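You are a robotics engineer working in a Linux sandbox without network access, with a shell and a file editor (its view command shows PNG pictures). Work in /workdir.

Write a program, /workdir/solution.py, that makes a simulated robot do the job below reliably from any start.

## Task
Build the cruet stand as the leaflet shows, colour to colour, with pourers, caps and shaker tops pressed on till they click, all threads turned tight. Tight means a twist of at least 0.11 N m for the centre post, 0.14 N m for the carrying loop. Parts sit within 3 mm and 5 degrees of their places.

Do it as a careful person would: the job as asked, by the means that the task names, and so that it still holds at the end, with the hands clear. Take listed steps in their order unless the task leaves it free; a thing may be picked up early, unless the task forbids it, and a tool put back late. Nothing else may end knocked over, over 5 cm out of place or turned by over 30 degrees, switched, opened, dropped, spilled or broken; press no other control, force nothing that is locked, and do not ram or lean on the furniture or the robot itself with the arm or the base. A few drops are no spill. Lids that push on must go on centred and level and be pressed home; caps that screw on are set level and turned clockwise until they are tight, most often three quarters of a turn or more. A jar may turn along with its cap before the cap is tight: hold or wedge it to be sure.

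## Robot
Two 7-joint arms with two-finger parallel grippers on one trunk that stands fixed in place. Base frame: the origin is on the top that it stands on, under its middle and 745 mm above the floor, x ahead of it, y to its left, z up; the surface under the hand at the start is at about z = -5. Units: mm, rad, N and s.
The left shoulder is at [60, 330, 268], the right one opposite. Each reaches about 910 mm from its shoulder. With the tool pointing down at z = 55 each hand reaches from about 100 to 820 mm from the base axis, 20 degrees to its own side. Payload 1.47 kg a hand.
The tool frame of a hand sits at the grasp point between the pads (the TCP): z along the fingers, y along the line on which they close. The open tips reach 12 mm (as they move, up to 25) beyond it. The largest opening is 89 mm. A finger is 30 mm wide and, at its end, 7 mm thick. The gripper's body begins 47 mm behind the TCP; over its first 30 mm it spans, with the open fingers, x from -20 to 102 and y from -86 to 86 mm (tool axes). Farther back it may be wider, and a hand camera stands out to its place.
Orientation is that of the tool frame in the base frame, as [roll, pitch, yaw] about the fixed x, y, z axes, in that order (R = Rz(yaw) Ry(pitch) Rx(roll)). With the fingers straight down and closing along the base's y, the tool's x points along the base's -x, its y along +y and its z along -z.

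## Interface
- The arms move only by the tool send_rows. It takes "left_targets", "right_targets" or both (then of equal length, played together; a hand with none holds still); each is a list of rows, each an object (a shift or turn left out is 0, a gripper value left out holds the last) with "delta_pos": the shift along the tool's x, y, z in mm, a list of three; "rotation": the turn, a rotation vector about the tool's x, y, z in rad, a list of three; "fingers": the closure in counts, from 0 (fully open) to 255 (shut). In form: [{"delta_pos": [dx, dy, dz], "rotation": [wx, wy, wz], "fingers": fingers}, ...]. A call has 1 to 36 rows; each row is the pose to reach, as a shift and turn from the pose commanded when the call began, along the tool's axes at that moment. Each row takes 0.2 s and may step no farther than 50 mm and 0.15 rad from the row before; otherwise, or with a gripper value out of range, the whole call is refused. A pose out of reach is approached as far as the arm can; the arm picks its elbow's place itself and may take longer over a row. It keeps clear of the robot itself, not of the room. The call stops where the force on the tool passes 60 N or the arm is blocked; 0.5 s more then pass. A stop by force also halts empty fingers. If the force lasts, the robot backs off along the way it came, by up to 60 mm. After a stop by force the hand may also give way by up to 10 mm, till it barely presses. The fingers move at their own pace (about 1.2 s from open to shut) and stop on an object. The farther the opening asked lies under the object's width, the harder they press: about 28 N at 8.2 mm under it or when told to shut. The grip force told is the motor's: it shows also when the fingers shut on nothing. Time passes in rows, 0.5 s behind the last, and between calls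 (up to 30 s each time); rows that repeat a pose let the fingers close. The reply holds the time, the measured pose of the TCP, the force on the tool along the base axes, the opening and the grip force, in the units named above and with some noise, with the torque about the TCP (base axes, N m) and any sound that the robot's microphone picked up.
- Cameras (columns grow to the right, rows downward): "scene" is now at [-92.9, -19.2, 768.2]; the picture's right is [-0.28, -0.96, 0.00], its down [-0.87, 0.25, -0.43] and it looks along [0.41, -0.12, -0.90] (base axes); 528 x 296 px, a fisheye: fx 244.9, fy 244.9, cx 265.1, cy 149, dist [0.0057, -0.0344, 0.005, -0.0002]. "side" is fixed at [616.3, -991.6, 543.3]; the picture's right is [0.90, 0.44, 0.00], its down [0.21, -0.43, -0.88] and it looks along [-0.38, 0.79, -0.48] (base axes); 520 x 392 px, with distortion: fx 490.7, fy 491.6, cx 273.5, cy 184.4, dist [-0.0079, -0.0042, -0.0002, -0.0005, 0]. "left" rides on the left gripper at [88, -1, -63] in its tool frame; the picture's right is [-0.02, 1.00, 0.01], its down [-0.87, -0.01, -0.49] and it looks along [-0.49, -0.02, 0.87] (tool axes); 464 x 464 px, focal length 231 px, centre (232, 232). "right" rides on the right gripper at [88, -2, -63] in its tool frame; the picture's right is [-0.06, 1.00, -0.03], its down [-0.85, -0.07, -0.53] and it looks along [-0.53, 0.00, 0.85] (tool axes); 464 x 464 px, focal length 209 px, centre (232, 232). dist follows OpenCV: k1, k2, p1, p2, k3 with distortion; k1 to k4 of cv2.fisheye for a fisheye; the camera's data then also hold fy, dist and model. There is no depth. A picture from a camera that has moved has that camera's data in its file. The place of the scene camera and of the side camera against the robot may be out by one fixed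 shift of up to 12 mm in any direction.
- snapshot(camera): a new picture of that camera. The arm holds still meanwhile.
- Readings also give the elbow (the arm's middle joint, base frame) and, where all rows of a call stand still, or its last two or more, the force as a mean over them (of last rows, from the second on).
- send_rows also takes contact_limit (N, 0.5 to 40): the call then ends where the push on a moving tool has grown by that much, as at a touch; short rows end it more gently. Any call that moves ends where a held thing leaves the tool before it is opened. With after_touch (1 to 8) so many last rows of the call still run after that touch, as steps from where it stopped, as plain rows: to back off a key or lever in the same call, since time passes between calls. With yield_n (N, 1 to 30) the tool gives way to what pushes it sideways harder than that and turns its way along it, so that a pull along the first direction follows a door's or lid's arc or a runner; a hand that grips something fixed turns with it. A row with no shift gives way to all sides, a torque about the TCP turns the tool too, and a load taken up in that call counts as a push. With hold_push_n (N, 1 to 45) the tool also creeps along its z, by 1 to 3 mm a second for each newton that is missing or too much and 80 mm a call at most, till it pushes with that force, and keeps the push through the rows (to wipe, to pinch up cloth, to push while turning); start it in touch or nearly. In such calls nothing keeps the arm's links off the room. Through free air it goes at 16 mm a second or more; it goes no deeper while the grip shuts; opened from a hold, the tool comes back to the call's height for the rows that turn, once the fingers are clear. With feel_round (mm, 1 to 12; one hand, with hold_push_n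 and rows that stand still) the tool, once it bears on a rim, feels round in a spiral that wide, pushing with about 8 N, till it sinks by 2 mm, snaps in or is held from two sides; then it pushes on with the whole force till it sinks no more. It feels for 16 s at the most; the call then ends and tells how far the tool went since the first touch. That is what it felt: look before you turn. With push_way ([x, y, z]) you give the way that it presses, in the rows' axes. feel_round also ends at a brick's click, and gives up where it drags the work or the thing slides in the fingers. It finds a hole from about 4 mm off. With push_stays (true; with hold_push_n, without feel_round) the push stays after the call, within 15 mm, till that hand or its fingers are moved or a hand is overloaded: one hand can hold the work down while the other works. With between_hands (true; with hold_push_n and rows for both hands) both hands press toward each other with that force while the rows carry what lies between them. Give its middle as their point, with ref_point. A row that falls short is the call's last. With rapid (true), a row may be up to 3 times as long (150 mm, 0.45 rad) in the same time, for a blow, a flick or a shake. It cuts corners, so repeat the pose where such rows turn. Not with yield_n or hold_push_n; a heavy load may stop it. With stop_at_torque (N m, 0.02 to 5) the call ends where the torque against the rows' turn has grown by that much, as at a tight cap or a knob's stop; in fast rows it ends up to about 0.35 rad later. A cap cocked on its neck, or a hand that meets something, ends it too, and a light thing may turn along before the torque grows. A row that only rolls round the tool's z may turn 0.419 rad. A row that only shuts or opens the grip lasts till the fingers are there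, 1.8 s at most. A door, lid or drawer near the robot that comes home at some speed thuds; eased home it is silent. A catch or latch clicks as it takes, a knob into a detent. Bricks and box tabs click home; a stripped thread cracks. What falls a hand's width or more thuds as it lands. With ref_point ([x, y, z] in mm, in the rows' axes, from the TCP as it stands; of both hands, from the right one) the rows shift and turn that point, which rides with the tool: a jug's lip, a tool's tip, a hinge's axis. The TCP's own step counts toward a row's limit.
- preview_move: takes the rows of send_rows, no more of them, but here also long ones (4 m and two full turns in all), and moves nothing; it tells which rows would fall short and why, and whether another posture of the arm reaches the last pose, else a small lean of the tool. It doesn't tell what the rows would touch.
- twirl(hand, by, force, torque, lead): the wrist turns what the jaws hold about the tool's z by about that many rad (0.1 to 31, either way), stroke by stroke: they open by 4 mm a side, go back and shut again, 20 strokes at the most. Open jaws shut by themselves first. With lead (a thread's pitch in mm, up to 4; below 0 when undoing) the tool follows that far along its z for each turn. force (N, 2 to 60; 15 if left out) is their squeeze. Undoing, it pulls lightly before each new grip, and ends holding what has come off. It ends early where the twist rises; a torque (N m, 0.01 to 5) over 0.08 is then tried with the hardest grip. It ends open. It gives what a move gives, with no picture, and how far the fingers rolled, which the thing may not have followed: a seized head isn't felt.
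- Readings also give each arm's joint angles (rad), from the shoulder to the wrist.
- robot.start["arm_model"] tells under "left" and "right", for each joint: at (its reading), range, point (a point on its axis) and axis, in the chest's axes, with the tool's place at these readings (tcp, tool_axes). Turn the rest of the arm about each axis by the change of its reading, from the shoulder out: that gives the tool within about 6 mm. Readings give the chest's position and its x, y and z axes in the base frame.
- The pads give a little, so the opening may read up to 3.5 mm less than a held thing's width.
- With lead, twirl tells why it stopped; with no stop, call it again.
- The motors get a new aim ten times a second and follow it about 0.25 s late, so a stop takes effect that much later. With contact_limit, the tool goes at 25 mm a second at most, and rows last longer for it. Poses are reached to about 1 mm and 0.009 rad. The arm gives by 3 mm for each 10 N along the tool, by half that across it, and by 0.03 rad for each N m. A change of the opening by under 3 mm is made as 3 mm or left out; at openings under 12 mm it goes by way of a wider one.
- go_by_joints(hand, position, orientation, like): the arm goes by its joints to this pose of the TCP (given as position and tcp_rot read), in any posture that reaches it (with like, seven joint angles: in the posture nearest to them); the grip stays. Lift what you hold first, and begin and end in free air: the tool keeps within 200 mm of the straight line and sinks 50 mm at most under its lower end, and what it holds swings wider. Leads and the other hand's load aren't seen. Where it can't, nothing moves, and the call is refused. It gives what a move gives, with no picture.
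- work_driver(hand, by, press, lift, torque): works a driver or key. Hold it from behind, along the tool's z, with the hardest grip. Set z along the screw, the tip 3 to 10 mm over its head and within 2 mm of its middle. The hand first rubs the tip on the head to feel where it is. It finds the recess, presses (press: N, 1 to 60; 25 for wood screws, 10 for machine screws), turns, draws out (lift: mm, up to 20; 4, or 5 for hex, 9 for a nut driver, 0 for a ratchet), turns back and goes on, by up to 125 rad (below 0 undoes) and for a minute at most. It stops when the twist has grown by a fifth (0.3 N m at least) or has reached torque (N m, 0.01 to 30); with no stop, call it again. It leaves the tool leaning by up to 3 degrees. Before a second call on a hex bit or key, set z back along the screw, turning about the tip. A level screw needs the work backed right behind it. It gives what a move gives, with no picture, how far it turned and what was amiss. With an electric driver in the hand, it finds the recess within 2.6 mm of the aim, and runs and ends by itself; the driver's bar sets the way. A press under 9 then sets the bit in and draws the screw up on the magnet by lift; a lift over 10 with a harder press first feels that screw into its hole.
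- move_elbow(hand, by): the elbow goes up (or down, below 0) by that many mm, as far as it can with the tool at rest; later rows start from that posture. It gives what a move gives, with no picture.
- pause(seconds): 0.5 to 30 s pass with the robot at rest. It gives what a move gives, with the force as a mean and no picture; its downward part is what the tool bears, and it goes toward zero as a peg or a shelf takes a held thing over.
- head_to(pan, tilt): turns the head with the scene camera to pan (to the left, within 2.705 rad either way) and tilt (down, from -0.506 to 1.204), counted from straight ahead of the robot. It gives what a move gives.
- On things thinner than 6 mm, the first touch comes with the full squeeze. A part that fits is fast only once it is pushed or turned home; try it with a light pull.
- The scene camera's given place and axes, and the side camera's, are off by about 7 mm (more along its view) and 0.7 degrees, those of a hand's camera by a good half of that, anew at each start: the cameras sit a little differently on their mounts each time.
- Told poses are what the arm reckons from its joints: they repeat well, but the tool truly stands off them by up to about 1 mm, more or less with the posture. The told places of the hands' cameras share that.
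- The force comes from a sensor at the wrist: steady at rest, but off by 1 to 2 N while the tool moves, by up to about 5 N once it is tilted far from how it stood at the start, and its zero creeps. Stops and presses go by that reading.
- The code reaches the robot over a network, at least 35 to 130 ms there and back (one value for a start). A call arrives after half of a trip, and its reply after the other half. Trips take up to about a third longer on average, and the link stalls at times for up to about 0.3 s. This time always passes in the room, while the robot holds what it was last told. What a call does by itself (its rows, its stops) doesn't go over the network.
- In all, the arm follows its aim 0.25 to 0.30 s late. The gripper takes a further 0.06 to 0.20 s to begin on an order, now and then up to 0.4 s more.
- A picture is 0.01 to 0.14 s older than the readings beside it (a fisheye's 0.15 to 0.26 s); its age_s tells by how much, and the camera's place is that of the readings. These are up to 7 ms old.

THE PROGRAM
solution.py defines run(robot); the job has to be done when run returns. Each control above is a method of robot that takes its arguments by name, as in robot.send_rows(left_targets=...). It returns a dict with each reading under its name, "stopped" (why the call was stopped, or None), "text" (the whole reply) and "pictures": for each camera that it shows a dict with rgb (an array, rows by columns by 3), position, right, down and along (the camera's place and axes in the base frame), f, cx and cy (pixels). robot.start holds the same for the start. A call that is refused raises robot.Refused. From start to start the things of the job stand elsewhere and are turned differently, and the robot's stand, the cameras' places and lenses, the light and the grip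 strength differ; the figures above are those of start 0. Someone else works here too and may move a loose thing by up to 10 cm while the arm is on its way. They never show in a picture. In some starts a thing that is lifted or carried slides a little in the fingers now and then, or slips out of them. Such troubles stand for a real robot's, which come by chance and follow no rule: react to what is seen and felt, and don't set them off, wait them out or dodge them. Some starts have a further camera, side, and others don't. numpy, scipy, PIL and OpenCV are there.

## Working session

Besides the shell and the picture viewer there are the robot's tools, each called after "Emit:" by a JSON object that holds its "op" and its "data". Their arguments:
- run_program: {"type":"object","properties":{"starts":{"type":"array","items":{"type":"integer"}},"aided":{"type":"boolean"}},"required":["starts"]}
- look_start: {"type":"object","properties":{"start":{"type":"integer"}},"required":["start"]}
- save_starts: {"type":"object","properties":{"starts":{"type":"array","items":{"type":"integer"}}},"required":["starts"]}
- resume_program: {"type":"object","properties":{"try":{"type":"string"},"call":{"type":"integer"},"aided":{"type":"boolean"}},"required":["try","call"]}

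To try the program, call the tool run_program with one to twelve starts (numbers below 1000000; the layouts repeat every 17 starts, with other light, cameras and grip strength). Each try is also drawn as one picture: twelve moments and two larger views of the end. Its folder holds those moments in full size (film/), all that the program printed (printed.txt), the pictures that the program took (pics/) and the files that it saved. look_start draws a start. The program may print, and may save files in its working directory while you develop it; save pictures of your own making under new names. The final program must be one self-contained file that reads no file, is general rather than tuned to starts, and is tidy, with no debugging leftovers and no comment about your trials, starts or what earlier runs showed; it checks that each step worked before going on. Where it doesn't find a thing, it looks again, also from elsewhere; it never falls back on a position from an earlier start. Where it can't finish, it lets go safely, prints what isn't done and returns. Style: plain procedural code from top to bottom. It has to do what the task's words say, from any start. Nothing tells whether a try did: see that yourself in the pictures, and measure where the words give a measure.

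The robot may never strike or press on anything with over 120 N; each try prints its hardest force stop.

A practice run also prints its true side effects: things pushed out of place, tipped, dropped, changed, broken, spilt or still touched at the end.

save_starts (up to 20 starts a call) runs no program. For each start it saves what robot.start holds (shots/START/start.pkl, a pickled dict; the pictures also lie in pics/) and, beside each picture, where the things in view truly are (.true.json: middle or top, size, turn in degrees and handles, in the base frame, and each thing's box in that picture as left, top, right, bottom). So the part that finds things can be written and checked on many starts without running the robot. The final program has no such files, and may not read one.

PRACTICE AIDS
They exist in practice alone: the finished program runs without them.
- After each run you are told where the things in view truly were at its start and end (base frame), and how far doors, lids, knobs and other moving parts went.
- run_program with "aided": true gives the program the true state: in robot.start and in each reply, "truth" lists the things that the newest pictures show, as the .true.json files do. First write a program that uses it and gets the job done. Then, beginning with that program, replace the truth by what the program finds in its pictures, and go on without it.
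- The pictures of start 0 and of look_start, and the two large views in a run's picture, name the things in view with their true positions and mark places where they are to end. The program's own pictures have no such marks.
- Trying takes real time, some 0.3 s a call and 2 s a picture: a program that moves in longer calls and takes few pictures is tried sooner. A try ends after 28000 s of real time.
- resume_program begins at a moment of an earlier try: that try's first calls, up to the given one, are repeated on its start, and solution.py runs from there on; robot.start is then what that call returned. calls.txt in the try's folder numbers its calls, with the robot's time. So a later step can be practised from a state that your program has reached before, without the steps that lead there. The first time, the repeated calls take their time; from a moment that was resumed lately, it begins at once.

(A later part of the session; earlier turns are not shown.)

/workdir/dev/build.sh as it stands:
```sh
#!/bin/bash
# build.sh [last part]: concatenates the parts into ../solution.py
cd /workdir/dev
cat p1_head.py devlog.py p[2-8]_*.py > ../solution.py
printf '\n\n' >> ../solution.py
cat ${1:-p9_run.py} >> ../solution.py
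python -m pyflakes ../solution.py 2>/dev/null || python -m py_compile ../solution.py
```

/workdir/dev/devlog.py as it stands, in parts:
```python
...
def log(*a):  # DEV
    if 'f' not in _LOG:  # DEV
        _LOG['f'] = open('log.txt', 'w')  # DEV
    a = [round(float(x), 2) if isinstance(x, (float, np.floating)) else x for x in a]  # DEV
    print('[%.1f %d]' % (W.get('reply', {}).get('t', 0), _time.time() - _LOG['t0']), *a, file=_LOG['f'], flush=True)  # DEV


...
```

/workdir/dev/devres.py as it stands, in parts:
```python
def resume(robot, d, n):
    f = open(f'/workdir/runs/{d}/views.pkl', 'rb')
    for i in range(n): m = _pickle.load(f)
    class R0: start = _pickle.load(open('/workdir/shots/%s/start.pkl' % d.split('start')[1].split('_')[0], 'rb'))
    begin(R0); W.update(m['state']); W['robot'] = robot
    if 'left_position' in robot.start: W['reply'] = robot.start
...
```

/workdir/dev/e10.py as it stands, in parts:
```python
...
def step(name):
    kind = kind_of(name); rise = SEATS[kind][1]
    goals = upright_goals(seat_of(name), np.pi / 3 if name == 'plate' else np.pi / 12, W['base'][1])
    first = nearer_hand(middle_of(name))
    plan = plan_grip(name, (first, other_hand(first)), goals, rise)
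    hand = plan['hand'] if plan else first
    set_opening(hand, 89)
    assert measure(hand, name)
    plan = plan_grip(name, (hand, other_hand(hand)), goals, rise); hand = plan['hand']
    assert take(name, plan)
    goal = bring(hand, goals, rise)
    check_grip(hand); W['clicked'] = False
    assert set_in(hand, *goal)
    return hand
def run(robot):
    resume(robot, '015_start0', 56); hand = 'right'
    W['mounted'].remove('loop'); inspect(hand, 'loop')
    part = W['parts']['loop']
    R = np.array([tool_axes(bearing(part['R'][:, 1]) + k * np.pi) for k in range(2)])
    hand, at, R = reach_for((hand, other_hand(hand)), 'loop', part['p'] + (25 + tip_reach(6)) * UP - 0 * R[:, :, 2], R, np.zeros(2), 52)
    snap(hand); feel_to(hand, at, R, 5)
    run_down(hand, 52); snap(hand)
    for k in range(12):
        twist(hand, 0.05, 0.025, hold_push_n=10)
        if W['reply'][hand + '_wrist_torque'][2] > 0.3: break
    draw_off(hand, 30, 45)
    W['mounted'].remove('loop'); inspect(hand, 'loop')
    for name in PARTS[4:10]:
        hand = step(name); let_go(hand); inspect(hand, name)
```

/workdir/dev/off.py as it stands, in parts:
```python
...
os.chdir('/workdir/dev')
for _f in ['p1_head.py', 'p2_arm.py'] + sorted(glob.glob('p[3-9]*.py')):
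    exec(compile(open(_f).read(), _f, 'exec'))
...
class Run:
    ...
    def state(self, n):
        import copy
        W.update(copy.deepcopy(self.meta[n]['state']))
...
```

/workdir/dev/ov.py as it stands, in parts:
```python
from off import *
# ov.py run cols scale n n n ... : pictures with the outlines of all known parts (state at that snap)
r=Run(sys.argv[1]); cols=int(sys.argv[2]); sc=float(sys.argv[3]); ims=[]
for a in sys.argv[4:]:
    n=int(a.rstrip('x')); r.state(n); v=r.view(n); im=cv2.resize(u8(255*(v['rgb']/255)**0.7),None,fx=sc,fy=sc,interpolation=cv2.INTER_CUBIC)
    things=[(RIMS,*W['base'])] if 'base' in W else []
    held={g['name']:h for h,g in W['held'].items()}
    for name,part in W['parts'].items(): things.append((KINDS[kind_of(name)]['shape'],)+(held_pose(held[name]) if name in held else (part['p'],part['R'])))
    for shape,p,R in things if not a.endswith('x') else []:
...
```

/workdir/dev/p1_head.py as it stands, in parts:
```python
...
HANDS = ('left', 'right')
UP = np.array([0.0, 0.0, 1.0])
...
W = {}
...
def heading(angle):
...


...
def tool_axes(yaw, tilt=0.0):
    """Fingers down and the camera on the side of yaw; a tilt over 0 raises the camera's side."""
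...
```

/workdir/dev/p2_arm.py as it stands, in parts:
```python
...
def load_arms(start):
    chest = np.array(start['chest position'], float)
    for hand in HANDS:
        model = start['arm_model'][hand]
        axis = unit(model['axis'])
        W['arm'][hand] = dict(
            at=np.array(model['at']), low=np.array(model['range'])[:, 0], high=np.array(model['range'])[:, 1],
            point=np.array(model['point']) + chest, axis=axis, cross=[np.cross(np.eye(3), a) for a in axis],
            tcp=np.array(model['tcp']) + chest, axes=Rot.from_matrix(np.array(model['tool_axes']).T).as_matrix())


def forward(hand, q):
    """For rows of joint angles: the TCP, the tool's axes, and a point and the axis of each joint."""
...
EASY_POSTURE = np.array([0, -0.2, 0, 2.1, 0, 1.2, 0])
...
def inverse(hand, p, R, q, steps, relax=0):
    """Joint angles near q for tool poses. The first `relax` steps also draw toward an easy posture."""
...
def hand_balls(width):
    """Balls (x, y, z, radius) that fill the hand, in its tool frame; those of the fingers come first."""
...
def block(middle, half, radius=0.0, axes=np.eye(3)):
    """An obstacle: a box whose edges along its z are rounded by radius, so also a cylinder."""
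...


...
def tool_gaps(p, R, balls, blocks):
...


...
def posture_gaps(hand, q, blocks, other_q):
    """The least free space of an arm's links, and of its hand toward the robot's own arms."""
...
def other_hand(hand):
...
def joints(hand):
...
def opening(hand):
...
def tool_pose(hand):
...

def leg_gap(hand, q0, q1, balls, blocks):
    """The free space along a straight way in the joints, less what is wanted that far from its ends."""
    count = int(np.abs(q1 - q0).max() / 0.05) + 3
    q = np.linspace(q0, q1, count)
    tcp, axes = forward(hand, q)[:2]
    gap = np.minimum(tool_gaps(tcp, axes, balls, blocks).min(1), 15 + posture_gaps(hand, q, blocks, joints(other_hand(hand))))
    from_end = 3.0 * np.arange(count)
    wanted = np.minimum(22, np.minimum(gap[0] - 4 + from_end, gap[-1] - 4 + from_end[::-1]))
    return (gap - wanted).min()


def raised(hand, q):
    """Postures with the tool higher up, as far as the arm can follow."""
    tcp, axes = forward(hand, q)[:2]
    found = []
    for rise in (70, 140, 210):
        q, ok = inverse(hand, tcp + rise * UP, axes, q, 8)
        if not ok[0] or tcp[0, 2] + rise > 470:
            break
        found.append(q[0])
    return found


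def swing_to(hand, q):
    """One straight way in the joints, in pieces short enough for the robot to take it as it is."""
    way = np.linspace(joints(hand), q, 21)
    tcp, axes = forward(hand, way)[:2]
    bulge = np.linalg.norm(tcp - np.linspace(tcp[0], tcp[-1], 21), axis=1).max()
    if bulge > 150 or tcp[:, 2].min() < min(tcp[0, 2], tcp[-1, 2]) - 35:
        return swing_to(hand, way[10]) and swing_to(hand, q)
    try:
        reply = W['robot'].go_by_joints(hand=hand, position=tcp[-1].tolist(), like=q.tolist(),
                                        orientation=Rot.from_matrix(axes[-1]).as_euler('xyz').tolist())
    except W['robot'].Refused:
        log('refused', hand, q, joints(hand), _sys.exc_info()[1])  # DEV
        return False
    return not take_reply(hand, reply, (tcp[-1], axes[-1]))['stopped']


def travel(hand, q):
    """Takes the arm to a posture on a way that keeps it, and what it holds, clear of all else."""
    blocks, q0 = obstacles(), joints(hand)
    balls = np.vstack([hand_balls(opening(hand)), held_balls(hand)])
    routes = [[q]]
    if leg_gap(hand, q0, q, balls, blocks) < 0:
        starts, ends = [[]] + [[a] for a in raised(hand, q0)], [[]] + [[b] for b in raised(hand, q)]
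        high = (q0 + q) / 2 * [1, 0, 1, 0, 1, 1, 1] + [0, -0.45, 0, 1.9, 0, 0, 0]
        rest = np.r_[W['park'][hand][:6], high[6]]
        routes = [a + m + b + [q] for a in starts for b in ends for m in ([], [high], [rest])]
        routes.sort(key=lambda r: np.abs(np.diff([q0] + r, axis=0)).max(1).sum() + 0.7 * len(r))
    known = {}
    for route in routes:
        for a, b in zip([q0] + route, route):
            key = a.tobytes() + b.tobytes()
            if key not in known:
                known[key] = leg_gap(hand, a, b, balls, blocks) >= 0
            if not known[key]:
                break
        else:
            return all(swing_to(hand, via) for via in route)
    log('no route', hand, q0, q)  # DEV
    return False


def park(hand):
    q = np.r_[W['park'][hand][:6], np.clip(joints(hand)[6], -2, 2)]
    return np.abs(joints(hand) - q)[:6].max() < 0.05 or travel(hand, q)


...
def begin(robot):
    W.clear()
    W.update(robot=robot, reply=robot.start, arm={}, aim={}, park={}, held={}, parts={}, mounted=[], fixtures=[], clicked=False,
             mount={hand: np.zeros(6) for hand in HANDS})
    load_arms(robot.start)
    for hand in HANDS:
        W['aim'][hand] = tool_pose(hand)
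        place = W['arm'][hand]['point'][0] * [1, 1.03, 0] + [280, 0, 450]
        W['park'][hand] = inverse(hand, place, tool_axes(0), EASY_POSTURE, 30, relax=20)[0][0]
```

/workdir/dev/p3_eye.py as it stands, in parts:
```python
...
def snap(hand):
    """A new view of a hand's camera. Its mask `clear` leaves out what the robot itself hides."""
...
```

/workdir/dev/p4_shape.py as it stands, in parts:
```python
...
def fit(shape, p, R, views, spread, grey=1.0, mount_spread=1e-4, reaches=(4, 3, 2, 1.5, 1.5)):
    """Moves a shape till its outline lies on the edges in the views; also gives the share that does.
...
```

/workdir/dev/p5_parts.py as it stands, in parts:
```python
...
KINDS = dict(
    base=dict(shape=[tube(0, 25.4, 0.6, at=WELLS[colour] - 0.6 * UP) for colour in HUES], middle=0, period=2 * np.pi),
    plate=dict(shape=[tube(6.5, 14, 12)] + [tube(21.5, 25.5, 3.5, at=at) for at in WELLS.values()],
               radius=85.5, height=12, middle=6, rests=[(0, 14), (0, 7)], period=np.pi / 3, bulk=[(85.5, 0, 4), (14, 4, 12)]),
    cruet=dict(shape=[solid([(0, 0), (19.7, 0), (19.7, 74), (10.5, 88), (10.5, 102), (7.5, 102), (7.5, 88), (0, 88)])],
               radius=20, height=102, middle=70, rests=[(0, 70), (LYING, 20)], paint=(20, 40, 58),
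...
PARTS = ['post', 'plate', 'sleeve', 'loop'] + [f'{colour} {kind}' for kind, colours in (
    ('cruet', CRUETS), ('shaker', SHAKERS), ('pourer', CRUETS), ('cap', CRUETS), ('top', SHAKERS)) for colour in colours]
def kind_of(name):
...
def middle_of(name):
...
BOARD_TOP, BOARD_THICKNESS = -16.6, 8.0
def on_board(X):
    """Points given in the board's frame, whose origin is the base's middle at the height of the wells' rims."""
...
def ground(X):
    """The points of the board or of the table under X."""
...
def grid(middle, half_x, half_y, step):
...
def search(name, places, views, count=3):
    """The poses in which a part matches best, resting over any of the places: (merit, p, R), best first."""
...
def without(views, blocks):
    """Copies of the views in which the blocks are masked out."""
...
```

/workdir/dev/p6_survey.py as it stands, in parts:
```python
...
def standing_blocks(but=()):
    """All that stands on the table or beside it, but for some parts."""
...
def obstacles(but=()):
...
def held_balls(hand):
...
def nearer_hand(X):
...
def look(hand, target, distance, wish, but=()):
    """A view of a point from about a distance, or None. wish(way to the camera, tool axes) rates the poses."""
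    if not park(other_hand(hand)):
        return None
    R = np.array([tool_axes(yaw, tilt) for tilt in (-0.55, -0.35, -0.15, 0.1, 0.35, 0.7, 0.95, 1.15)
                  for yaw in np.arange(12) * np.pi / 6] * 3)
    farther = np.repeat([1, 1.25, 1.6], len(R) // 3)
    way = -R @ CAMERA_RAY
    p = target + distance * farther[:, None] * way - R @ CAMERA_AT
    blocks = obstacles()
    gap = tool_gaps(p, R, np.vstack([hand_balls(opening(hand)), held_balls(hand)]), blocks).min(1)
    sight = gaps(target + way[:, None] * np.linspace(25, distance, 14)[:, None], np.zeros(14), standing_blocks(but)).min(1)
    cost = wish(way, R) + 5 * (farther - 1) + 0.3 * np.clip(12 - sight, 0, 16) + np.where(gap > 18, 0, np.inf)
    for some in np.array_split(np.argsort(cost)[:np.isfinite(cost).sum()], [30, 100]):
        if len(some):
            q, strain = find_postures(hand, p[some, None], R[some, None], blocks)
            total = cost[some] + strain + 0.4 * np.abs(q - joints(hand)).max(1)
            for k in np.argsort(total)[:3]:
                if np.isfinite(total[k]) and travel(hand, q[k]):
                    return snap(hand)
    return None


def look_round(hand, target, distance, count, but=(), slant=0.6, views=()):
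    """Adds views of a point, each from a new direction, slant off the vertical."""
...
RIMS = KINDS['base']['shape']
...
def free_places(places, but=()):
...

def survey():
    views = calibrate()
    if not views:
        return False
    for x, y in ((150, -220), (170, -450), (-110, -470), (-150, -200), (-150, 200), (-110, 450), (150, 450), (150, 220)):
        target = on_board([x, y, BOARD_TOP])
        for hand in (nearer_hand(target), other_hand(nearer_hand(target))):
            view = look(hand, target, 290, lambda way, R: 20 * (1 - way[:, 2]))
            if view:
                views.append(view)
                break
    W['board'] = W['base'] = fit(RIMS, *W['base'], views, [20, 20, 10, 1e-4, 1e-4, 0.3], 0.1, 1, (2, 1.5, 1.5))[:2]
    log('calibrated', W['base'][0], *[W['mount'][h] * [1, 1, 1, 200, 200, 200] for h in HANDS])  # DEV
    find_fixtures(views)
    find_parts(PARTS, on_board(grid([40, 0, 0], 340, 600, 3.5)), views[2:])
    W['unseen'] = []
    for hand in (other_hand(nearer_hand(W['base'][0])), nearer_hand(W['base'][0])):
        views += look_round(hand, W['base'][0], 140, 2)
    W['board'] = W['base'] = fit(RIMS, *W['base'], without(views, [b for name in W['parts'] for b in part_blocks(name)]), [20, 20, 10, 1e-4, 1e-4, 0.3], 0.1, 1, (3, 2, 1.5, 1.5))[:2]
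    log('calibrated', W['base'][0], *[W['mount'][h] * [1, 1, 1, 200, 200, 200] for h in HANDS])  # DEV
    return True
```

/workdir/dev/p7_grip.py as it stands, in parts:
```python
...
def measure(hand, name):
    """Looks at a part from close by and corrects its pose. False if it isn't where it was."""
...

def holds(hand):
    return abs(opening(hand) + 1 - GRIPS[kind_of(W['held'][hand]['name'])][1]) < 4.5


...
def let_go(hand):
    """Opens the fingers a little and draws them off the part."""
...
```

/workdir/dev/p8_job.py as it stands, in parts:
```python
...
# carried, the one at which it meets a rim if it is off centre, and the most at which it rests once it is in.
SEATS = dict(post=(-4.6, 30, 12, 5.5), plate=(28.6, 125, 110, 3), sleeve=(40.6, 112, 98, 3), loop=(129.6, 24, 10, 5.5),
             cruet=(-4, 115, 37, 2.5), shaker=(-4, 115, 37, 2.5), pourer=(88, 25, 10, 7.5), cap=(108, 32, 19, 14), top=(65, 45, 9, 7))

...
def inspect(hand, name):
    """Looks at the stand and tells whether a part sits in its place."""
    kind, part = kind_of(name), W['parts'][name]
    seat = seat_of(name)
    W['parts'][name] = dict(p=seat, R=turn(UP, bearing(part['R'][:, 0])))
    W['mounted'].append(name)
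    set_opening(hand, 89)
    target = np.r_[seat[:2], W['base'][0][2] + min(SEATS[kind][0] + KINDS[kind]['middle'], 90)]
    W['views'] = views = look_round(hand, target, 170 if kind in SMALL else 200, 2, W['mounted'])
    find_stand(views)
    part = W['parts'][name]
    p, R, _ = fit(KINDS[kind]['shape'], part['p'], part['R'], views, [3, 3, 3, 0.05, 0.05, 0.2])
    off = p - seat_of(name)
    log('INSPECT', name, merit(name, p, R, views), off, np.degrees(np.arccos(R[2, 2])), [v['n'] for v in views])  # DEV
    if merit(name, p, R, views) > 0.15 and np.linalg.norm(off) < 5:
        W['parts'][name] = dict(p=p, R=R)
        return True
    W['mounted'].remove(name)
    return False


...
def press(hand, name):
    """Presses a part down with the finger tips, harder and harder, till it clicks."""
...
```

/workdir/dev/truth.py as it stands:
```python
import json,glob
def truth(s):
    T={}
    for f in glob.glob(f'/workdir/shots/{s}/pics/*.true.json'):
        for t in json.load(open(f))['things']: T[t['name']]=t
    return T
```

```bash
cd /workdir && dev/lq
```

```text
351 base 0.48 [0.05 -0.53 0.11] 3.38
351 plate 0.77 [0.76 -0.75 30.94] 4.47
351 INSPECT loop 0.45 [0.19 -0.16 4.12] 1.43 [1, 2]
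362 . right [285.8 -159.3 203.1] e [-0.71 -0.57 0.05] F [-3.6 1.5 0.1] T [0. 0.05 0.] w 6.8 28.1
368 . right [288.2 -159.6 202.8] e None F [4.6 -0.8 0.] T [0. 0.03 0.02] w 6.8 27.7
376 . right [288.6 -159.6 202.6] e [2.09 -0.87 -0.45] F [5. -1.3 -0.3] T [0. -0.05 0.01] w 6.8 27.7
383 . right [286.2 -160.3 202.1] e None F [-2.9 -3.3 0.2] T [0.03 0.12 0.02] w 6.8 28.0
427 . right [286.6 -158.9 202.1] e None F [-1.6 -3.2 0.4] T [-0.02 -0.02 0.01] w 6.8 27.9
443 . right [286.4 -158.7 202.5] e None F [-1.2 -2.6 1.2] T [-0.02 0.01 0.] w 6.8 28.1
538 . right [286.3 -159. 202.2] e None F [0.1 -0.5 0.1] T [0.07 0.09 0.02] w 6.8 27.9 stopped in row 25: the torque grew by the amount asked
539 . right [286.6 -158.7 202.2] e None F [-5.5 -4.5 13.4] T [-0.04 0.23 0.08] w 6.8 28.3
540 . right [286.7 -158.7 202.2] e None F [-3.9 -3.3 9.7] T [-0.09 0.17 0.08] w 6.8 28.1
541 . right [286.7 -158.6 202.2] e None F [-3.7 -3.1 9.5] T [-0.13 0.15 0.11] w 6.8 27.8
542 . right [286.8 -158.6 202.2] e None F [-3.2 -2.7 9.5] T [-0.1 0.17 0.13] w 6.8 28.0
543 . right [286.8 -158.6 202.2] e None F [-4.1 -3. 10.9] T [-0.1 0.16 0.18] w 6.8 27.9
544 . right [286.8 -158.5 202.2] e None F [-3.6 -3.7 11.6] T [-0.1 0.22 0.19] w 6.8 27.8
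545 . right [286.8 -158.6 202.2] e None F [-3.2 -1.5 10.5] T [-0.08 0.16 0.23] w 6.8 28.0
546 . right [286.7 -158.5 202.2] e None F [-1.4 -2.1 10.2] T [-0.04 0.14 0.3] w 6.8 27.6
547 . right [286.7 -158.5 202.2] e None F [-1. -2. 9.8] T [-0.04 0.21 0.33] w 6.8 27.8
556 base 0.47 [0.79 -1.08 -0.06] -5.27
556 plate 0.76 [0.42 -0.6 30.71] -4.6
556 INSPECT loop 0.21 [-0.67 -0.27 -1.06] 2.11 [5, 6]
564 measured black cruet 0.47 0.52 0.41 [494.71 -334.19 3.16] [0. -0.01 1.] [0.44 -0.92 -0.57] [7, 8]
567 still there black cruet 0.55
573 in hand black cruet [-0.89 -0.54 0.2] [0.66 0.91 -0.24] 0.49 0.22 0.24
578 in hand black cruet [-0.58 -0.56 0.22] [-0.13 0.91 0.05] 0.35 0.16 0.43
584 . right [292.8 -95.6 89.6] e [0.15 0.15 3.95] F [0.1 0.2 0.5] T [0.01 0.09 -0.02] w 39.6 27.0 stopped in row 16: touch
585 . right [292.8 -95.6 89.6] e [0.15 0.15 3.95] F [0.3 0.1 0.7] T [-0.02 0.08 -0.02] w 39.6 27.6 stopped in row 2: touch
585 poke 0 0 -1.05
594 plate 0.75 [0.48 -0.48 30.73] -4.58
594 INSPECT black cruet 0.46 [-0.04 0.16 0.89] 0.27 [12, 13]
602 measured blue cruet 0.55 0.57 0.44 [370.01 -596.15 3.42] [0.01 0.01 1.] [0.56 1.98 -0.31] [14, 15]
608 still there blue cruet 0.51
613 in hand blue cruet [-0.99 -0.22 0.62] [-0.32 0.97 0.12] 0.47 0.21 0.58
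618 in hand blue cruet [-0.91 0.14 -1.38] [-0.19 -4.53 0.07] 0.34 0.15 0.15
624 . right [344.7 -132.9 89.5] e [0.02 -0.02 4.1] F [0.4 -0.1 0.3] T [-0.06 0.13 0.02] w 39.6 27.1 stopped in row 16: touch
625 . right [344.9 -132.8 89.5] e [0.22 0.08 4.1] F [0.3 -0.3 0.6] T [-0.02 0.08 0.] w 39.6 27.4 stopped in row 2: touch
625 poke 0 0 -0.9
632 plate 0.58 [0.26 -0.59 30.34] -4.62
632 INSPECT blue cruet 0.52 [-0.4 0.06 0.43] 0.57 [19, 20]
640 measured red cruet 0.53 0.54 0.41 [285.57 279.36 2.03] [0. 0. 1.] [0.21 1.98 -1.69] [21, 22]
643 still there red cruet 0.51
648 in hand red cruet [-1.95 -0. -0.34] [0.09 -4.6 -0.03] 0.34 0.33 0.2
654 in hand red cruet [0.98 0.07 -1.55] [-0.25 0.47 0.09] 0.39 0.21 0.15
660 . left [339.9 -195.3 88.7] e [0.5 0.16 3.05] F [0.5 0.4 0.2] T [-0.04 0.07 0.02] w 39.6 26.5 stopped in row 16: touch
661 . left [339.9 -195.3 88.7] e [0.5 0.16 3.05] F [0.6 0.1 0.5] T [-0.03 0.07 0.02] w 39.6 26.6 stopped in row 2: touch
661 poke 0 0 -1.95
671 plate 0.66 [0.2 -0.62 30.34] -4.58
671 INSPECT red cruet 0.48 [0.72 0.29 -0.51] 0.8 [26, 27]
671 no route left [1.1 0.02 0.18 2.36 -1.17 0.51 1.74] [-0.02 -0.56 -0.01 1.91 -0.01 1.8 1.74]
671 no route left [1.1 0.02 0.18 2.36 -1.17 0.51 1.74] [-0.02 -0.56 -0.01 1.91 -0.01 1.8 1.74]
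```

```bash
cd /workdir/dev
cat > t1.py <<'E'
from off import *
r=Run('016_start0'); r.state(27); hand='left'; q0=joints(hand); print(tool_pose(hand)[0], tool_pose('right')[0])
blocks=obstacles(); balls=hand_balls(89)
q=np.r_[W['park'][hand][:6],1.74]
def show(a,b):
    Q=np.linspace(a,b,8); tcp,axes=forward(hand,Q)[:2]
    print(tool_gaps(tcp,axes,balls,blocks).min(1), 15+posture_gaps(hand,Q,blocks,joints('right')), leg_gap(hand,a,b,balls,blocks))
show(q0,q)
for a in raised(hand,q0): show(q0,a); show(a,q)
E
python t1.py; python ov.py 016_start0 3 1.2 5 12 20 25 26 27
```

```text
[ 252.8 -146.2  169.1] [ 341.3 -338.8  450.5]
[22.96 40.   40.   40.   40.   40.   40.   40.  ] [55. 55. 55. 55. 55. 55. 55. 55.] -37.819398344943316
[22.96 22.1  21.47 21.04 21.53 25.46 30.69 34.62] [55.   55.   55.   55.   55.   55.   54.98 54.27] -0.9647947729523239
[34.62 40.   40.   40.   40.   40.   40.   40.  ] [54.27 55.   55.   55.   55.   55.   55.   55.  ] 6.334326123887855
[22.96 20.13 19.82 28.31 40.   39.22 37.37 34.62] [55.   55.   55.   54.04 52.5  51.27 47.1  42.5 ] -2.6522703935175045
[34.62 40.   40.   40.   40.   40.   40.   40.  ] [42.5 55.  55.  55.  55.  55.  55.  55. ] 12.621773665091311
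[22.96 17.34 24.86 40.   40.   40.   40.   34.62] [55.   55.   53.64 50.87 48.48 46.72 40.65 33.62] -4.658017720141352
[34.62 40.   40.   40.   40.   40.   40.   40.  ] [33.62 55.   55.   55.   55.   55.   55.   55.  ] 11.623949439643539
```

View /tmp/m.png

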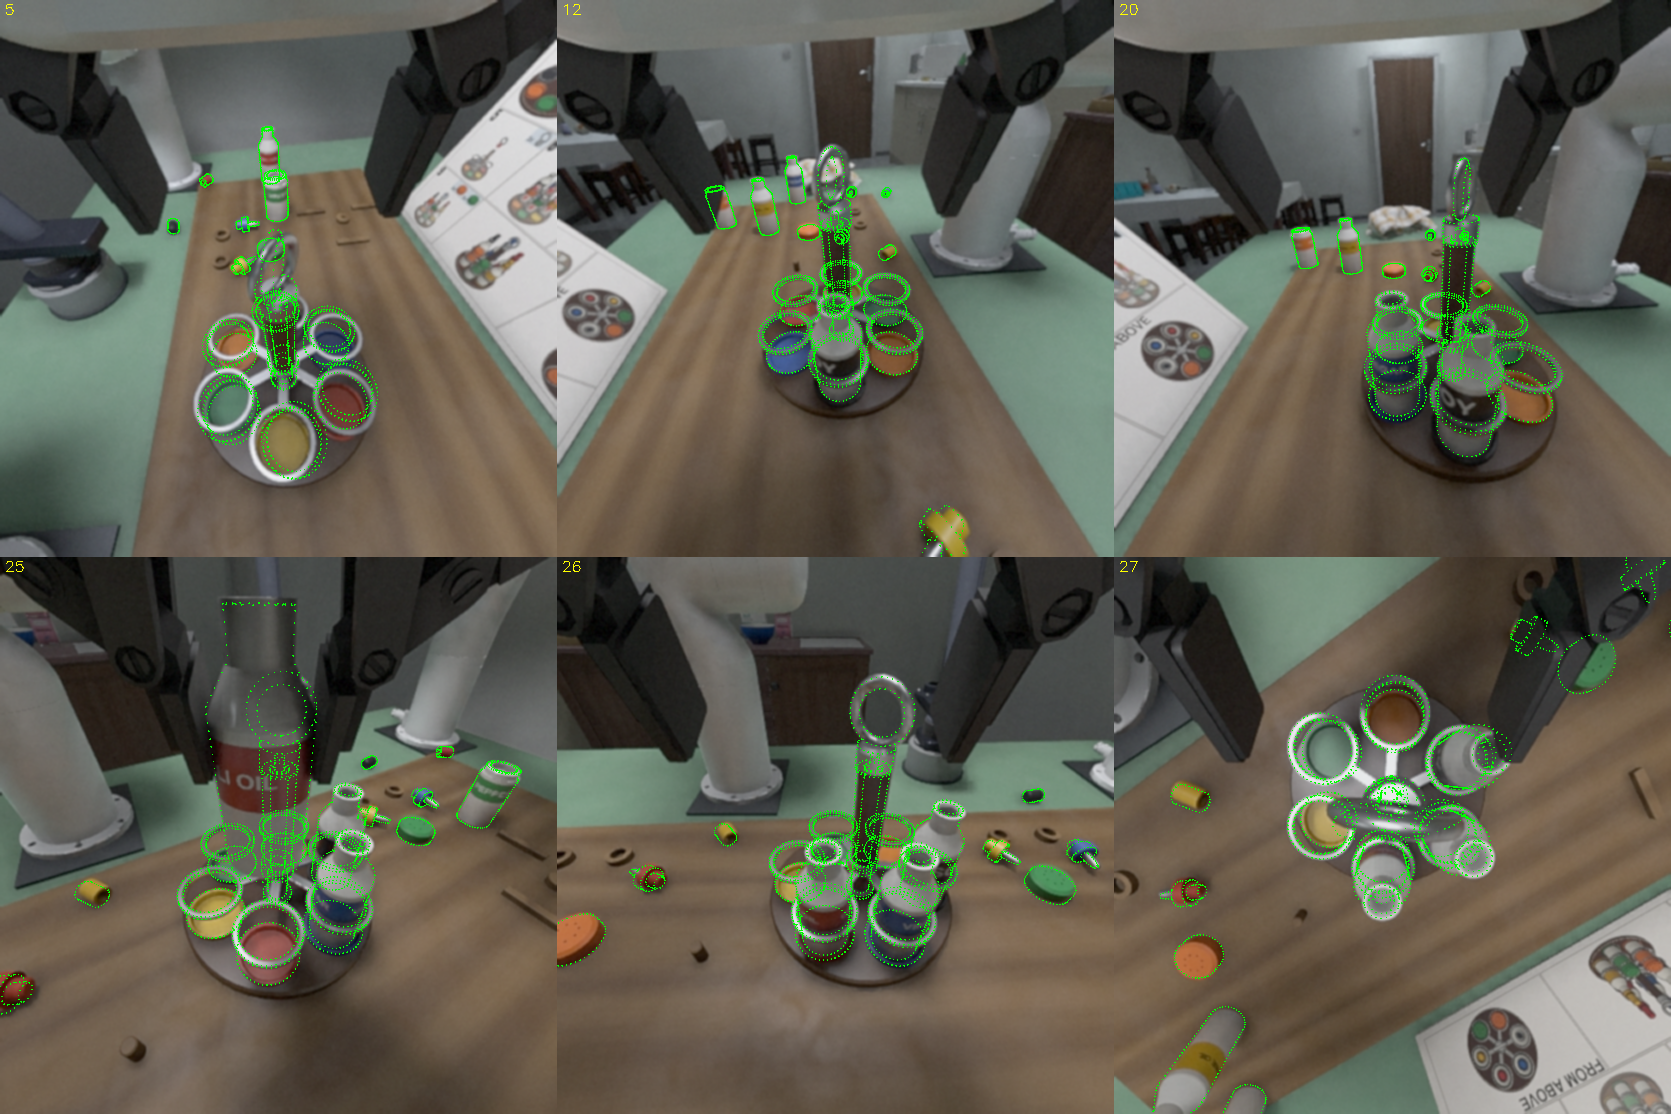

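```bash
cd /workdir/dev && python - <<'E'
s=open('p2_arm.py').read()
a=s.index("def leg_gap("); b=s.index("def swing_to")
s=s[:a]+'''def leg_gap(hand, q0, q1, balls, blocks):
    """The free space along a straight way in the joints. Where it only opens from a narrow end, that doesn't count."""
    count = int(np.abs(q1 - q0).max() / 0.04) + 4
    q = np.linspace(q0, q1, count)
    tcp, axes = forward(hand, q)[:2]
    gap = np.minimum(tool_gaps(tcp, axes, balls, blocks).min(1), 15 + posture_gaps(hand, q, blocks, joints(other_hand(hand))))
    from_end = 2.0 * np.arange(count)
    return np.where(gap > np.minimum(gap[0] + from_end, gap[-1] + from_end[::-1]) - 4, 40, gap).min()


def raised(hand, q):
    """Postures with the tool higher up or drawn back, as far as the arm can follow."""
    tcp, axes = forward(hand, q)[:2]
    found = []
    for way, steps in ((UP, (70, 140, 210)), (-axes[0, :, 2], (100,))):
        via = q
        for step in steps:
            via, ok = inverse(hand, tcp + step * way, axes, via, 8)
            if not ok[0] or tcp[0, 2] + step > 470:
                break
            found.append(via[0])
    return found


'''+s[b:]
a=s.index("def travel("); b=s.index("def park")
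s=s[:a]+'''def travel(hand, q):
    """Takes the arm to a posture on a way that keeps it, and what it holds, clear of all else."""
    blocks, q0, known = obstacles(), joints(hand), {}
    balls = np.vstack([hand_balls(opening(hand)), held_balls(hand)])
    starts, ends = [[]] + [[a] for a in raised(hand, q0)], [[]] + [[b] for b in raised(hand, q)]
    high = (q0 + q) / 2 * [1, 0, 1, 0, 1, 1, 1] + [0, -0.45, 0, 1.9, 0, 0, 0]
    rest = np.r_[W['park'][hand][:6], high[6]]
    # A part is carried low where that can be done.
    routes = [(9 * len(m) * (hand in W['held']), a + m + b + [q]) for a in starts for b in ends for m in ([], [high], [rest])]
    routes.sort(key=lambda r: r[0] + np.abs(np.diff([q0] + r[1], axis=0)).max(1).sum() + 0.7 * len(r[1]))
    for wanted in (22, 12, 5):
        for _, route in routes:
            for a, b in zip([q0] + route, route):
                key = a.tobytes() + b.tobytes()
                if key not in known:
                    known[key] = leg_gap(hand, a, b, balls, blocks)
                if known[key] < wanted:
                    break
            else:
                return all(swing_to(hand, via) for via in route)
    log('no route', hand, q0, q)  # DEV
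    return False


'''+s[b:]
a=s.index("        place = W['arm'][hand]['point'][0] * [1, 1.03, 0]")
s=s[:a]+'''    choose_parks(0)
'''
s=s.replace("def park(hand):",'''def choose_parks(y):
    """Postures in which the hands wait, high up and out of the way of work at y."""
    for hand in HANDS:
        x, side, _ = W['arm'][hand]['point'][0]
        place = np.array([x, side, 450]) + 280 * heading(np.clip(y / 300, -0.6, 0.6) * (y * side > 0))
        W['park'][hand] = inverse(hand, place, tool_axes(0), EASY_POSTURE, 30, relax=20)[0][0]


def park(hand):''')
open('p2_arm.py','w').write(s)
s=open('p6_survey.py').read()
s=s.replace("np.vstack([hand_balls(opening(hand)), held_balls(hand)]), blocks).min(1)\n    sight","np.vstack([hand_balls(opening(hand)), held_balls(hand), [45, 0, -30, 30], [0, 0, -15, 25]]), blocks).min(1)\n    sight")
s=s.replace("    for hand in HANDS:\n        ahead =","    choose_parks(p[1])\n    for hand in HANDS:\n        ahead =")
open('p6_survey.py','w').write(s)
s=open('p8_job.py').read()
s=s.replace("plate=(28.6, 125, 110, 3), sleeve=(40.6, 112, 98, 3), loop=(129.6, 24, 10, 5.5)","plate=(30.2, 124, 108, 3), sleeve=(41.2, 112, 97, 3), loop=(128.5, 24, 10, 7.5)").replace("(-4, 115, 37, 2.5)","(-4.6, 115, 38, 2.5)").replace("pourer=(88,","pourer=(87.4,").replace("cap=(108,","cap=(107.4,").replace("top=(65,","top=(64.4,")
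open('p8_job.py','w').write(s)
s=open('e9.py').read()
open('e10.py','w').write(s[:s.index('def run')]+'''def run(robot):
    resume(robot, '016_start0', 27); choose_parks(W['base'][0][1])
    for name in PARTS[7:10]:
        hand = step(name); let_go(hand); inspect(hand, name)
    for name in ('red pourer', 'yellow pourer', 'yellow cap', 'green top'):
        hand = step(name); snap(hand); let_go(hand); press(hand, name); inspect(hand, name)
''')
E
./build.sh e10.py; tail -2 ../runs/016_start0/calls.txt | cut -c1-150
```

```text
360 671.8 s go_by_joints
361 671.8 s snapshot
```

Emit:
{"op": "resume_program", "data": {"try": "016_start0", "call": 360}}

```text
start 0: the program crashed; ended at 775 s after 67 calls; force stops 0; side effects: none; picture: runs/017_start0/film.png
truly, at the start (base frame, mm): ring plate middle [413.0, 128.0, 17.0], turned -36.0 degrees; wooden sleeve middle [365.0, -325.0, 48.0], turned 89.0 degrees; soy cruet middle [495.0, -334.0, 54.0], turned -63.0 degrees; vinegar cruet middle [370.0, -596.0, 54.0], turned -5.0 degrees; chilli cruet middle [286.0, 279.0, 54.0], turned -12.0 degrees; sesame cruet middle [419.0, -445.0, 54.0], turned -16.0 degrees; pepper shaker middle [294.0, 144.0, 42.0], turned 29.0 degrees; spice shaker middle [519.0, -486.0, 42.0], turned 120.0 degrees; centre post middle [318.0, -8.0, 75.0], turned -154.0 degrees; carrying loop middle [470.0, -197.0, 12.0], turned -103.0 degrees; black pourer middle [236.0, -595.0, 16.0], turned -125.0 degrees; black spout cap middle [101.0, 128.0, 5.0], turned -81.0 degrees; blue pourer middle [240.0, 105.0, 16.0], turned 180.0 degrees; blue spout cap middle [144.0, -606.0, 4.0], turned 154.0 degrees; red pourer middle [271.0, -379.0, 16.0], turned 69.0 degrees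; red spout cap middle [147.0, 275.0, 13.0], turned 70.0 degrees
truly, at the end (base frame, mm): ring plate middle [287.0, -159.0, 55.0], turned -94.0 degrees; wooden sleeve middle [287.0, -158.0, 106.0], turned 145.0 degrees; soy cruet middle [292.0, -99.0, 66.0], turned 121.0 degrees; vinegar cruet middle [340.0, -134.0, 66.0], turned -40.0 degrees; chilli cruet middle [336.0, -193.0, 66.0], turned 13.0 degrees; sesame cruet middle [282.0, -219.0, 66.0], turned -67.0 degrees; pepper shaker middle [233.0, -184.0, 54.0], turned -112.0 degrees; spice shaker middle [500.0, -416.0, 42.0], turned 88.0 degrees; centre post middle [287.0, -159.0, 87.0], turned -158.0 degrees; carrying loop middle [287.0, -159.0, 179.0], turned -127.0 degrees; black pourer middle [234.0, -594.0, 15.0], turned 160.0 degrees; black spout cap middle [101.0, 128.0, 5.0], turned -81.0 degrees; blue pourer middle [240.0, 108.0, 15.0], turned 88.0 degrees; blue spout cap middle [144.0, -606.0, 4.0], turned 154.0 degrees; red pourer middle [268.0, -378.0, 15.0], turned 157.0 degrees; red spout cap middle [145.0, 277.0, 12.0], turned 143.0 degrees
Traceback (most recent call last):
  File "solution.py", line 1418, in run
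    hand = step(name); let_go(hand); inspect(hand, name)
  File "solution.py", line 1410, in step
    assert take(name, plan)
           ~~~~^^^^^^^^^^^^
AssertionError
```

```bash
cd /workdir && dev/lq
```

```text
680 measured yellow cruet 0.5 0.5 0.37 [418.67 -445.05 4.51] [-0. 0. 1.] [1.68 -0.79 0.78] [1, 2]
683 still there yellow cruet 0.48
687 in hand yellow cruet [-1.16 0.52 1.17] [-0.47 -3.41 0.17] 0.37 0.15 0.2
701 in hand yellow cruet [-0.63 0.33 1.6] [-0.17 -1.58 0.06] 0.32 0.12 0.17
707 . right [279.7 -222.1 91.2] e [-0.29 0.14 5.95] F [0.1 -0.8 1.1] T [0.01 0.1 0.03] w 39.6 27.6 stopped in row 17: touch
708 . right [279.7 -222.1 91.2] e [-0.29 0.14 5.95] F [-0.1 -0.5 0.9] T [0.04 0.08 0.02] w 39.6 28.3 stopped in row 2: touch
708 poke 0 0 0.95
720 plate 0.57 [0.72 -0.77 30.49] -4.45
720 INSPECT yellow cruet 0.4 [0.59 -3.48 -0.54] 3.04 [6, 7]
728 measured green shaker 0.6 0.61 0.38 [293.82 143.9 2.82] [-0. 0. 1.] [0.09 -0.73 -0.91] [8, 9]
731 still there green shaker 0.47
735 in hand green shaker [-1.48 0.28 0.29] [0.02 2.26 -0.01] 0.41 0.18 0.22
742 . left [229.3 -181.6 198.8] e [0.22 -0.26 -0.55] F [-0.1 0.1 -2.] T [-0.02 -0.03 0.] w 40.0 28.0
742 in hand green shaker [-2.31 0.69 0.68] [-0.17 -2.11 0.06] 0.43 0.16 0.2
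748 . left [228.9 -181.7 83.3] e [-0.18 -0.36 3.95] F [-0.2 0.3 0.] T [0.01 -0.01 0.] w 40.0 28.1 stopped in row 16: touch
749 . left [229. -181.5 83.3] e [-0.08 -0.16 3.95] F [-0.2 -0.2 0.3] T [0.03 -0.02 0.01] w 40.0 27.9 stopped in row 2: touch
749 poke 0 0 -1.05
763 plate 0.69 [0.39 0.41 30.42] -3.6
763 INSPECT green shaker 0.16 [-1.79 -0.7 -1.51] 1.59 [13, 14]
772 measured orange shaker 0.56 0.59 0.42 [518.75 -486.41 2.42] [0. -0. 1.] [1.2 0.54 -1.31] [15, 16]
775 still there orange shaker 0.03
```

```bash
cd /workdir/dev && python ov.py 017_start0 3 1.1 6 7 13 14 16 17; ./lg | tail -8 | cut -c1-150
```

```text
772 . right [517. -493. 170.4] e [-0.56 -0.74 0.66] F [0.2 -0.1 0.2] T [0.01 0.04 0.] w 88.7 0.1
772 snap 16 right
772 measured orange shaker 0.56 0.59 0.42 [518.75 -486.41 2.42] [0. -0. 1.] [1.2 0.54 -1.31] [15, 16]
772 grip orange shaker right -20 0.0 0.24 3.04 [-0.49 0.32 -0. 1.97 0.36 1.05 0.9]
774 . right [516.9 -492.9 170.3] e [-0.66 -0.64 0.56] F [0.2 -0.1 0.3] T [0.03 0.04 0.] w 52.0 0.0
775 . right [517.3 -507.2 114.7] e [-0.78 -0.56 -0.04] F [0. 0.4 0.3] T [-0.05 0.03 -0.01] w 52.0 0.1
775 snap 17 right
775 still there orange shaker 0.03
```

View /tmp/m.png

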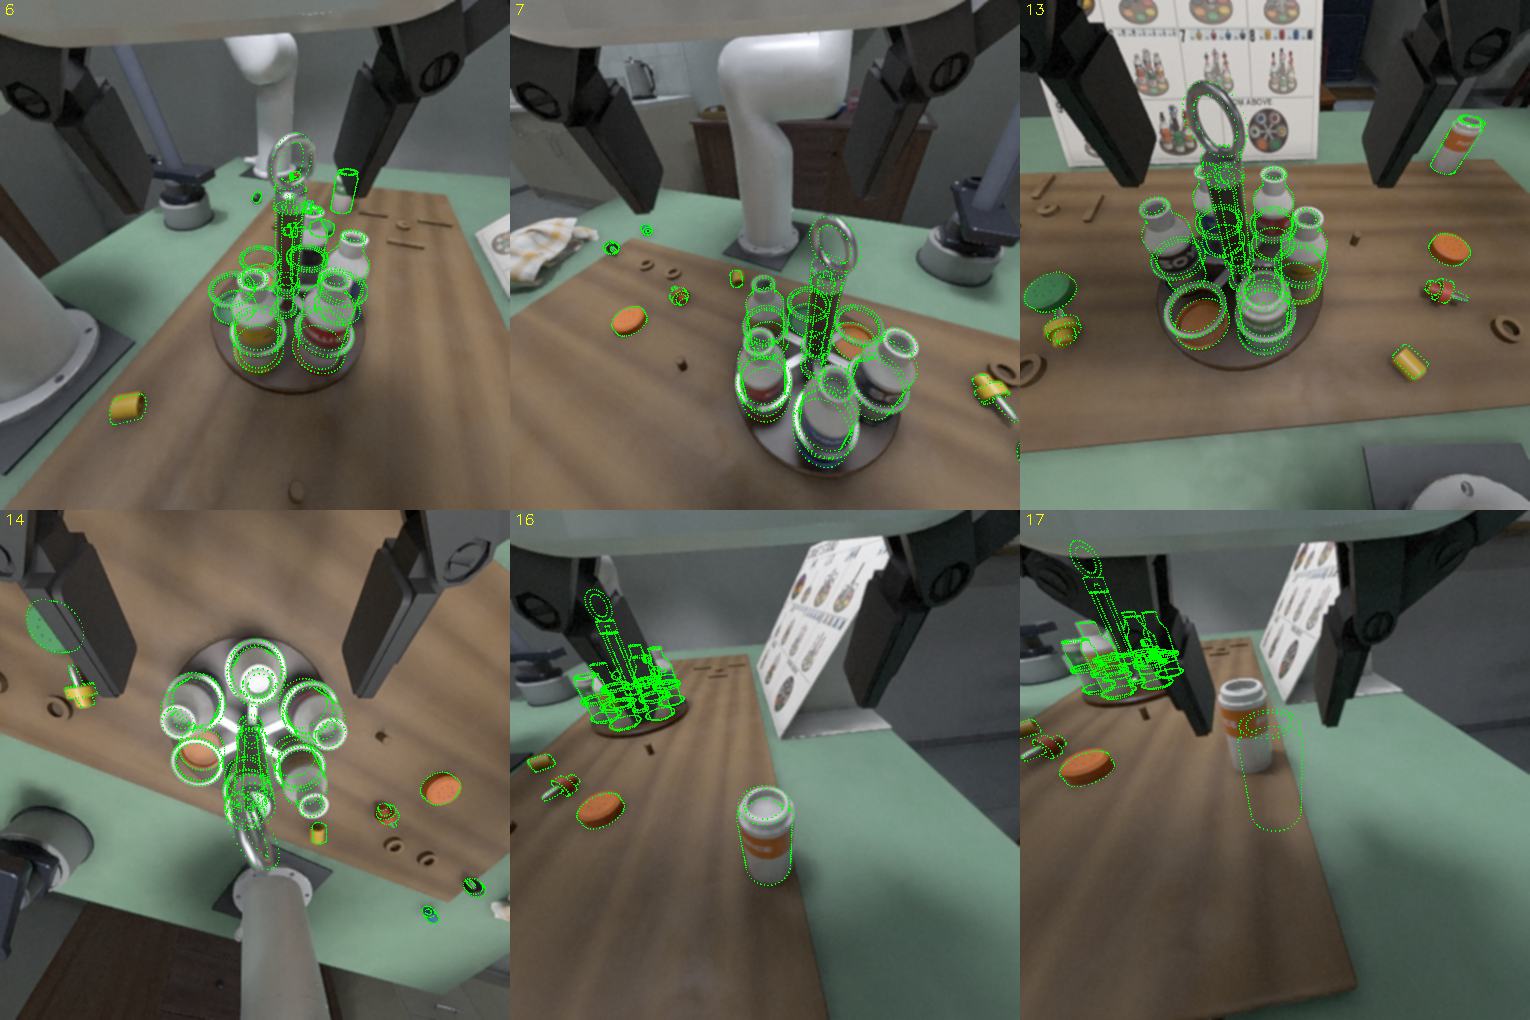

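```bash
cd /workdir/dev
python - <<'E'
s=open('p6_survey.py').read()
a=s.index("    for x, y in ((150, -220)"); b=s.index("    W['board'] = W['base'] = fit(RIMS, *W['base'], views, [20, 20, 10, 1e-4, 1e-4, 0.3], 0.1, 1, (2,")
s=s[:a]+"    views += scan_table()\n"+s[b:]
s=s.replace("def survey():",'''def scan_table():
    views = []
    for x, y in ((150, -220), (170, -450), (-110, -470), (-150, -200), (-150, 200), (-110, 450), (150, 450), (150, 220)):
        target = on_board([x, y, BOARD_TOP])
        for hand in (nearer_hand(target), other_hand(nearer_hand(target))):
            view = look(hand, target, 290, lambda way, R: 20 * (1 - way[:, 2]))
            if view:
                views.append(view)
                break
    return views


def table_places():
    return on_board(grid([40, -20, 0], 340, 640, 3.5))


def survey():''').replace("on_board(grid([40, 0, 0], 340, 600, 3.5))","table_places()")
open('p6_survey.py','w').write(s)
s=open('p7_grip.py').read()
s=s.replace("def holds(hand):",'''def find_again(name):
    """Looks for a part that isn't where it was: first round that place, then all over the table."""
    near = ground(middle_of(name)) if name in W['parts'] else None
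    for wide in (False, True)[near is None:]:
        W['parts'].pop(name, None)
        W['unseen'] = [block(on_board(BOARD_TOP * UP) if wide else near, [0, 0, KINDS[kind_of(name)]['height']], 700 if wide else 125)]
        views = scan_table() if wide else look_round(nearer_hand(near), near, 230, 3, slant=0.35)
        places = free_places(table_places() if wide else grid(near, 135, 135, 3))
        for score, p, R in search(name, places, without(views, standing_blocks()), 6)[:4 if wide else 2]:
            log('again', name, wide, score, p)  # DEV
            W['parts'][name], W['unseen'] = dict(p=p, R=R), []
            if score > (0.12 if wide else 0.2) and measure(nearer_hand(p), name):
                return True
    W['parts'].pop(name, None)
    return False


def holds(hand):''')
open('p7_grip.py','w').write(s)
s=open('p8_job.py').read()
s=s.replace("[3, 3, 3, 0.05, 0.05, 0.2])","[3, 3, 3, 0.004, 0.004, 0.2])")
open('p8_job.py','w').write(s)
s=open('e9.py').read()
s=s.replace("assert measure(hand, name)","assert measure(hand, name) or find_again(name)"); open('e9.py','w').write(s)
open('e10.py','w').write(s[:s.index('def run')]+'''def run(robot):
    resume(robot, '017_start0', 17)
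    for name in PARTS[9:10]:
        hand = step(name); let_go(hand); inspect(hand, name)
    for name in ('red pourer', 'yellow pourer', 'yellow cap', 'green top'):
        hand = step(name); snap(hand); let_go(hand); press(hand, name); inspect(hand, name)
''')
E
./build.sh e10.py; tail -2 ../runs/017_start0/calls.txt | cut -c1-150
```

```text
425 775.2 s go_by_joints
426 775.2 s snapshot
```

Emit:
{"op": "resume_program", "data": {"try": "017_start0", "call": 426}}

```text
start 0: the program crashed; ended at 957 s after 139 calls; force stops 0; side effects: none; picture: runs/018_start0/film.png
truly, at the start (base frame, mm): ring plate middle [413.0, 128.0, 17.0], turned -36.0 degrees; wooden sleeve middle [365.0, -325.0, 48.0], turned 89.0 degrees; soy cruet middle [495.0, -334.0, 54.0], turned -63.0 degrees; vinegar cruet middle [370.0, -596.0, 54.0], turned -5.0 degrees; chilli cruet middle [286.0, 279.0, 54.0], turned -12.0 degrees; sesame cruet middle [419.0, -445.0, 54.0], turned -16.0 degrees; pepper shaker middle [294.0, 144.0, 42.0], turned 29.0 degrees; spice shaker middle [519.0, -486.0, 42.0], turned 120.0 degrees; centre post middle [318.0, -8.0, 75.0], turned -154.0 degrees; carrying loop middle [470.0, -197.0, 12.0], turned -103.0 degrees; black pourer middle [236.0, -595.0, 16.0], turned -125.0 degrees; black spout cap middle [101.0, 128.0, 5.0], turned -81.0 degrees; blue pourer middle [240.0, 105.0, 16.0], turned 180.0 degrees; blue spout cap middle [144.0, -606.0, 4.0], turned 154.0 degrees; red pourer middle [271.0, -379.0, 16.0], turned 69.0 degrees; red spout cap middle [147.0, 275.0, 13.0], turned 70.0 degrees
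truly, at the end (base frame, mm): ring plate middle [288.0, -159.0, 55.0], turned -93.0 degrees; wooden sleeve middle [289.0, -157.0, 106.0], turned 146.0 degrees; soy cruet middle [292.0, -98.0, 66.0], turned 123.0 degrees; vinegar cruet middle [342.0, -132.0, 66.0], turned -39.0 degrees; chilli cruet middle [338.0, -191.0, 66.0], turned 13.0 degrees; sesame cruet middle [284.0, -218.0, 66.0], turned -64.0 degrees; pepper shaker middle [234.0, -185.0, 54.0], turned -112.0 degrees; spice shaker middle [238.0, -124.0, 54.0], turned 2.0 degrees; centre post middle [288.0, -158.0, 87.0], turned -157.0 degrees; carrying loop middle [288.0, -158.0, 179.0], turned -126.0 degrees; black pourer middle [234.0, -594.0, 15.0], turned 160.0 degrees; black spout cap middle [101.0, 128.0, 5.0], turned -81.0 degrees; blue pourer middle [241.0, 108.0, 15.0], turned 88.0 degrees; blue spout cap middle [144.0, -606.0, 4.0], turned 154.0 degrees; red pourer middle [338.0, -191.0, 126.0], turned 51.0 degrees; red spout cap middle [145.0, 277.0, 12.0], turned 143.0 degrees
Traceback (most recent call last):
  File "solution.py", line 1447, in run
    hand = step(name); snap(hand); let_go(hand); press(hand, name); inspect(hand, name)
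  File "solution.py", line 1436, in step
    plan = plan_grip(name, (hand, other_hand(hand)), goals, rise); hand = plan['hand']
                                                                          ~~~~^^^^^^^^
TypeError: 'NoneType' object is not subscriptable
```

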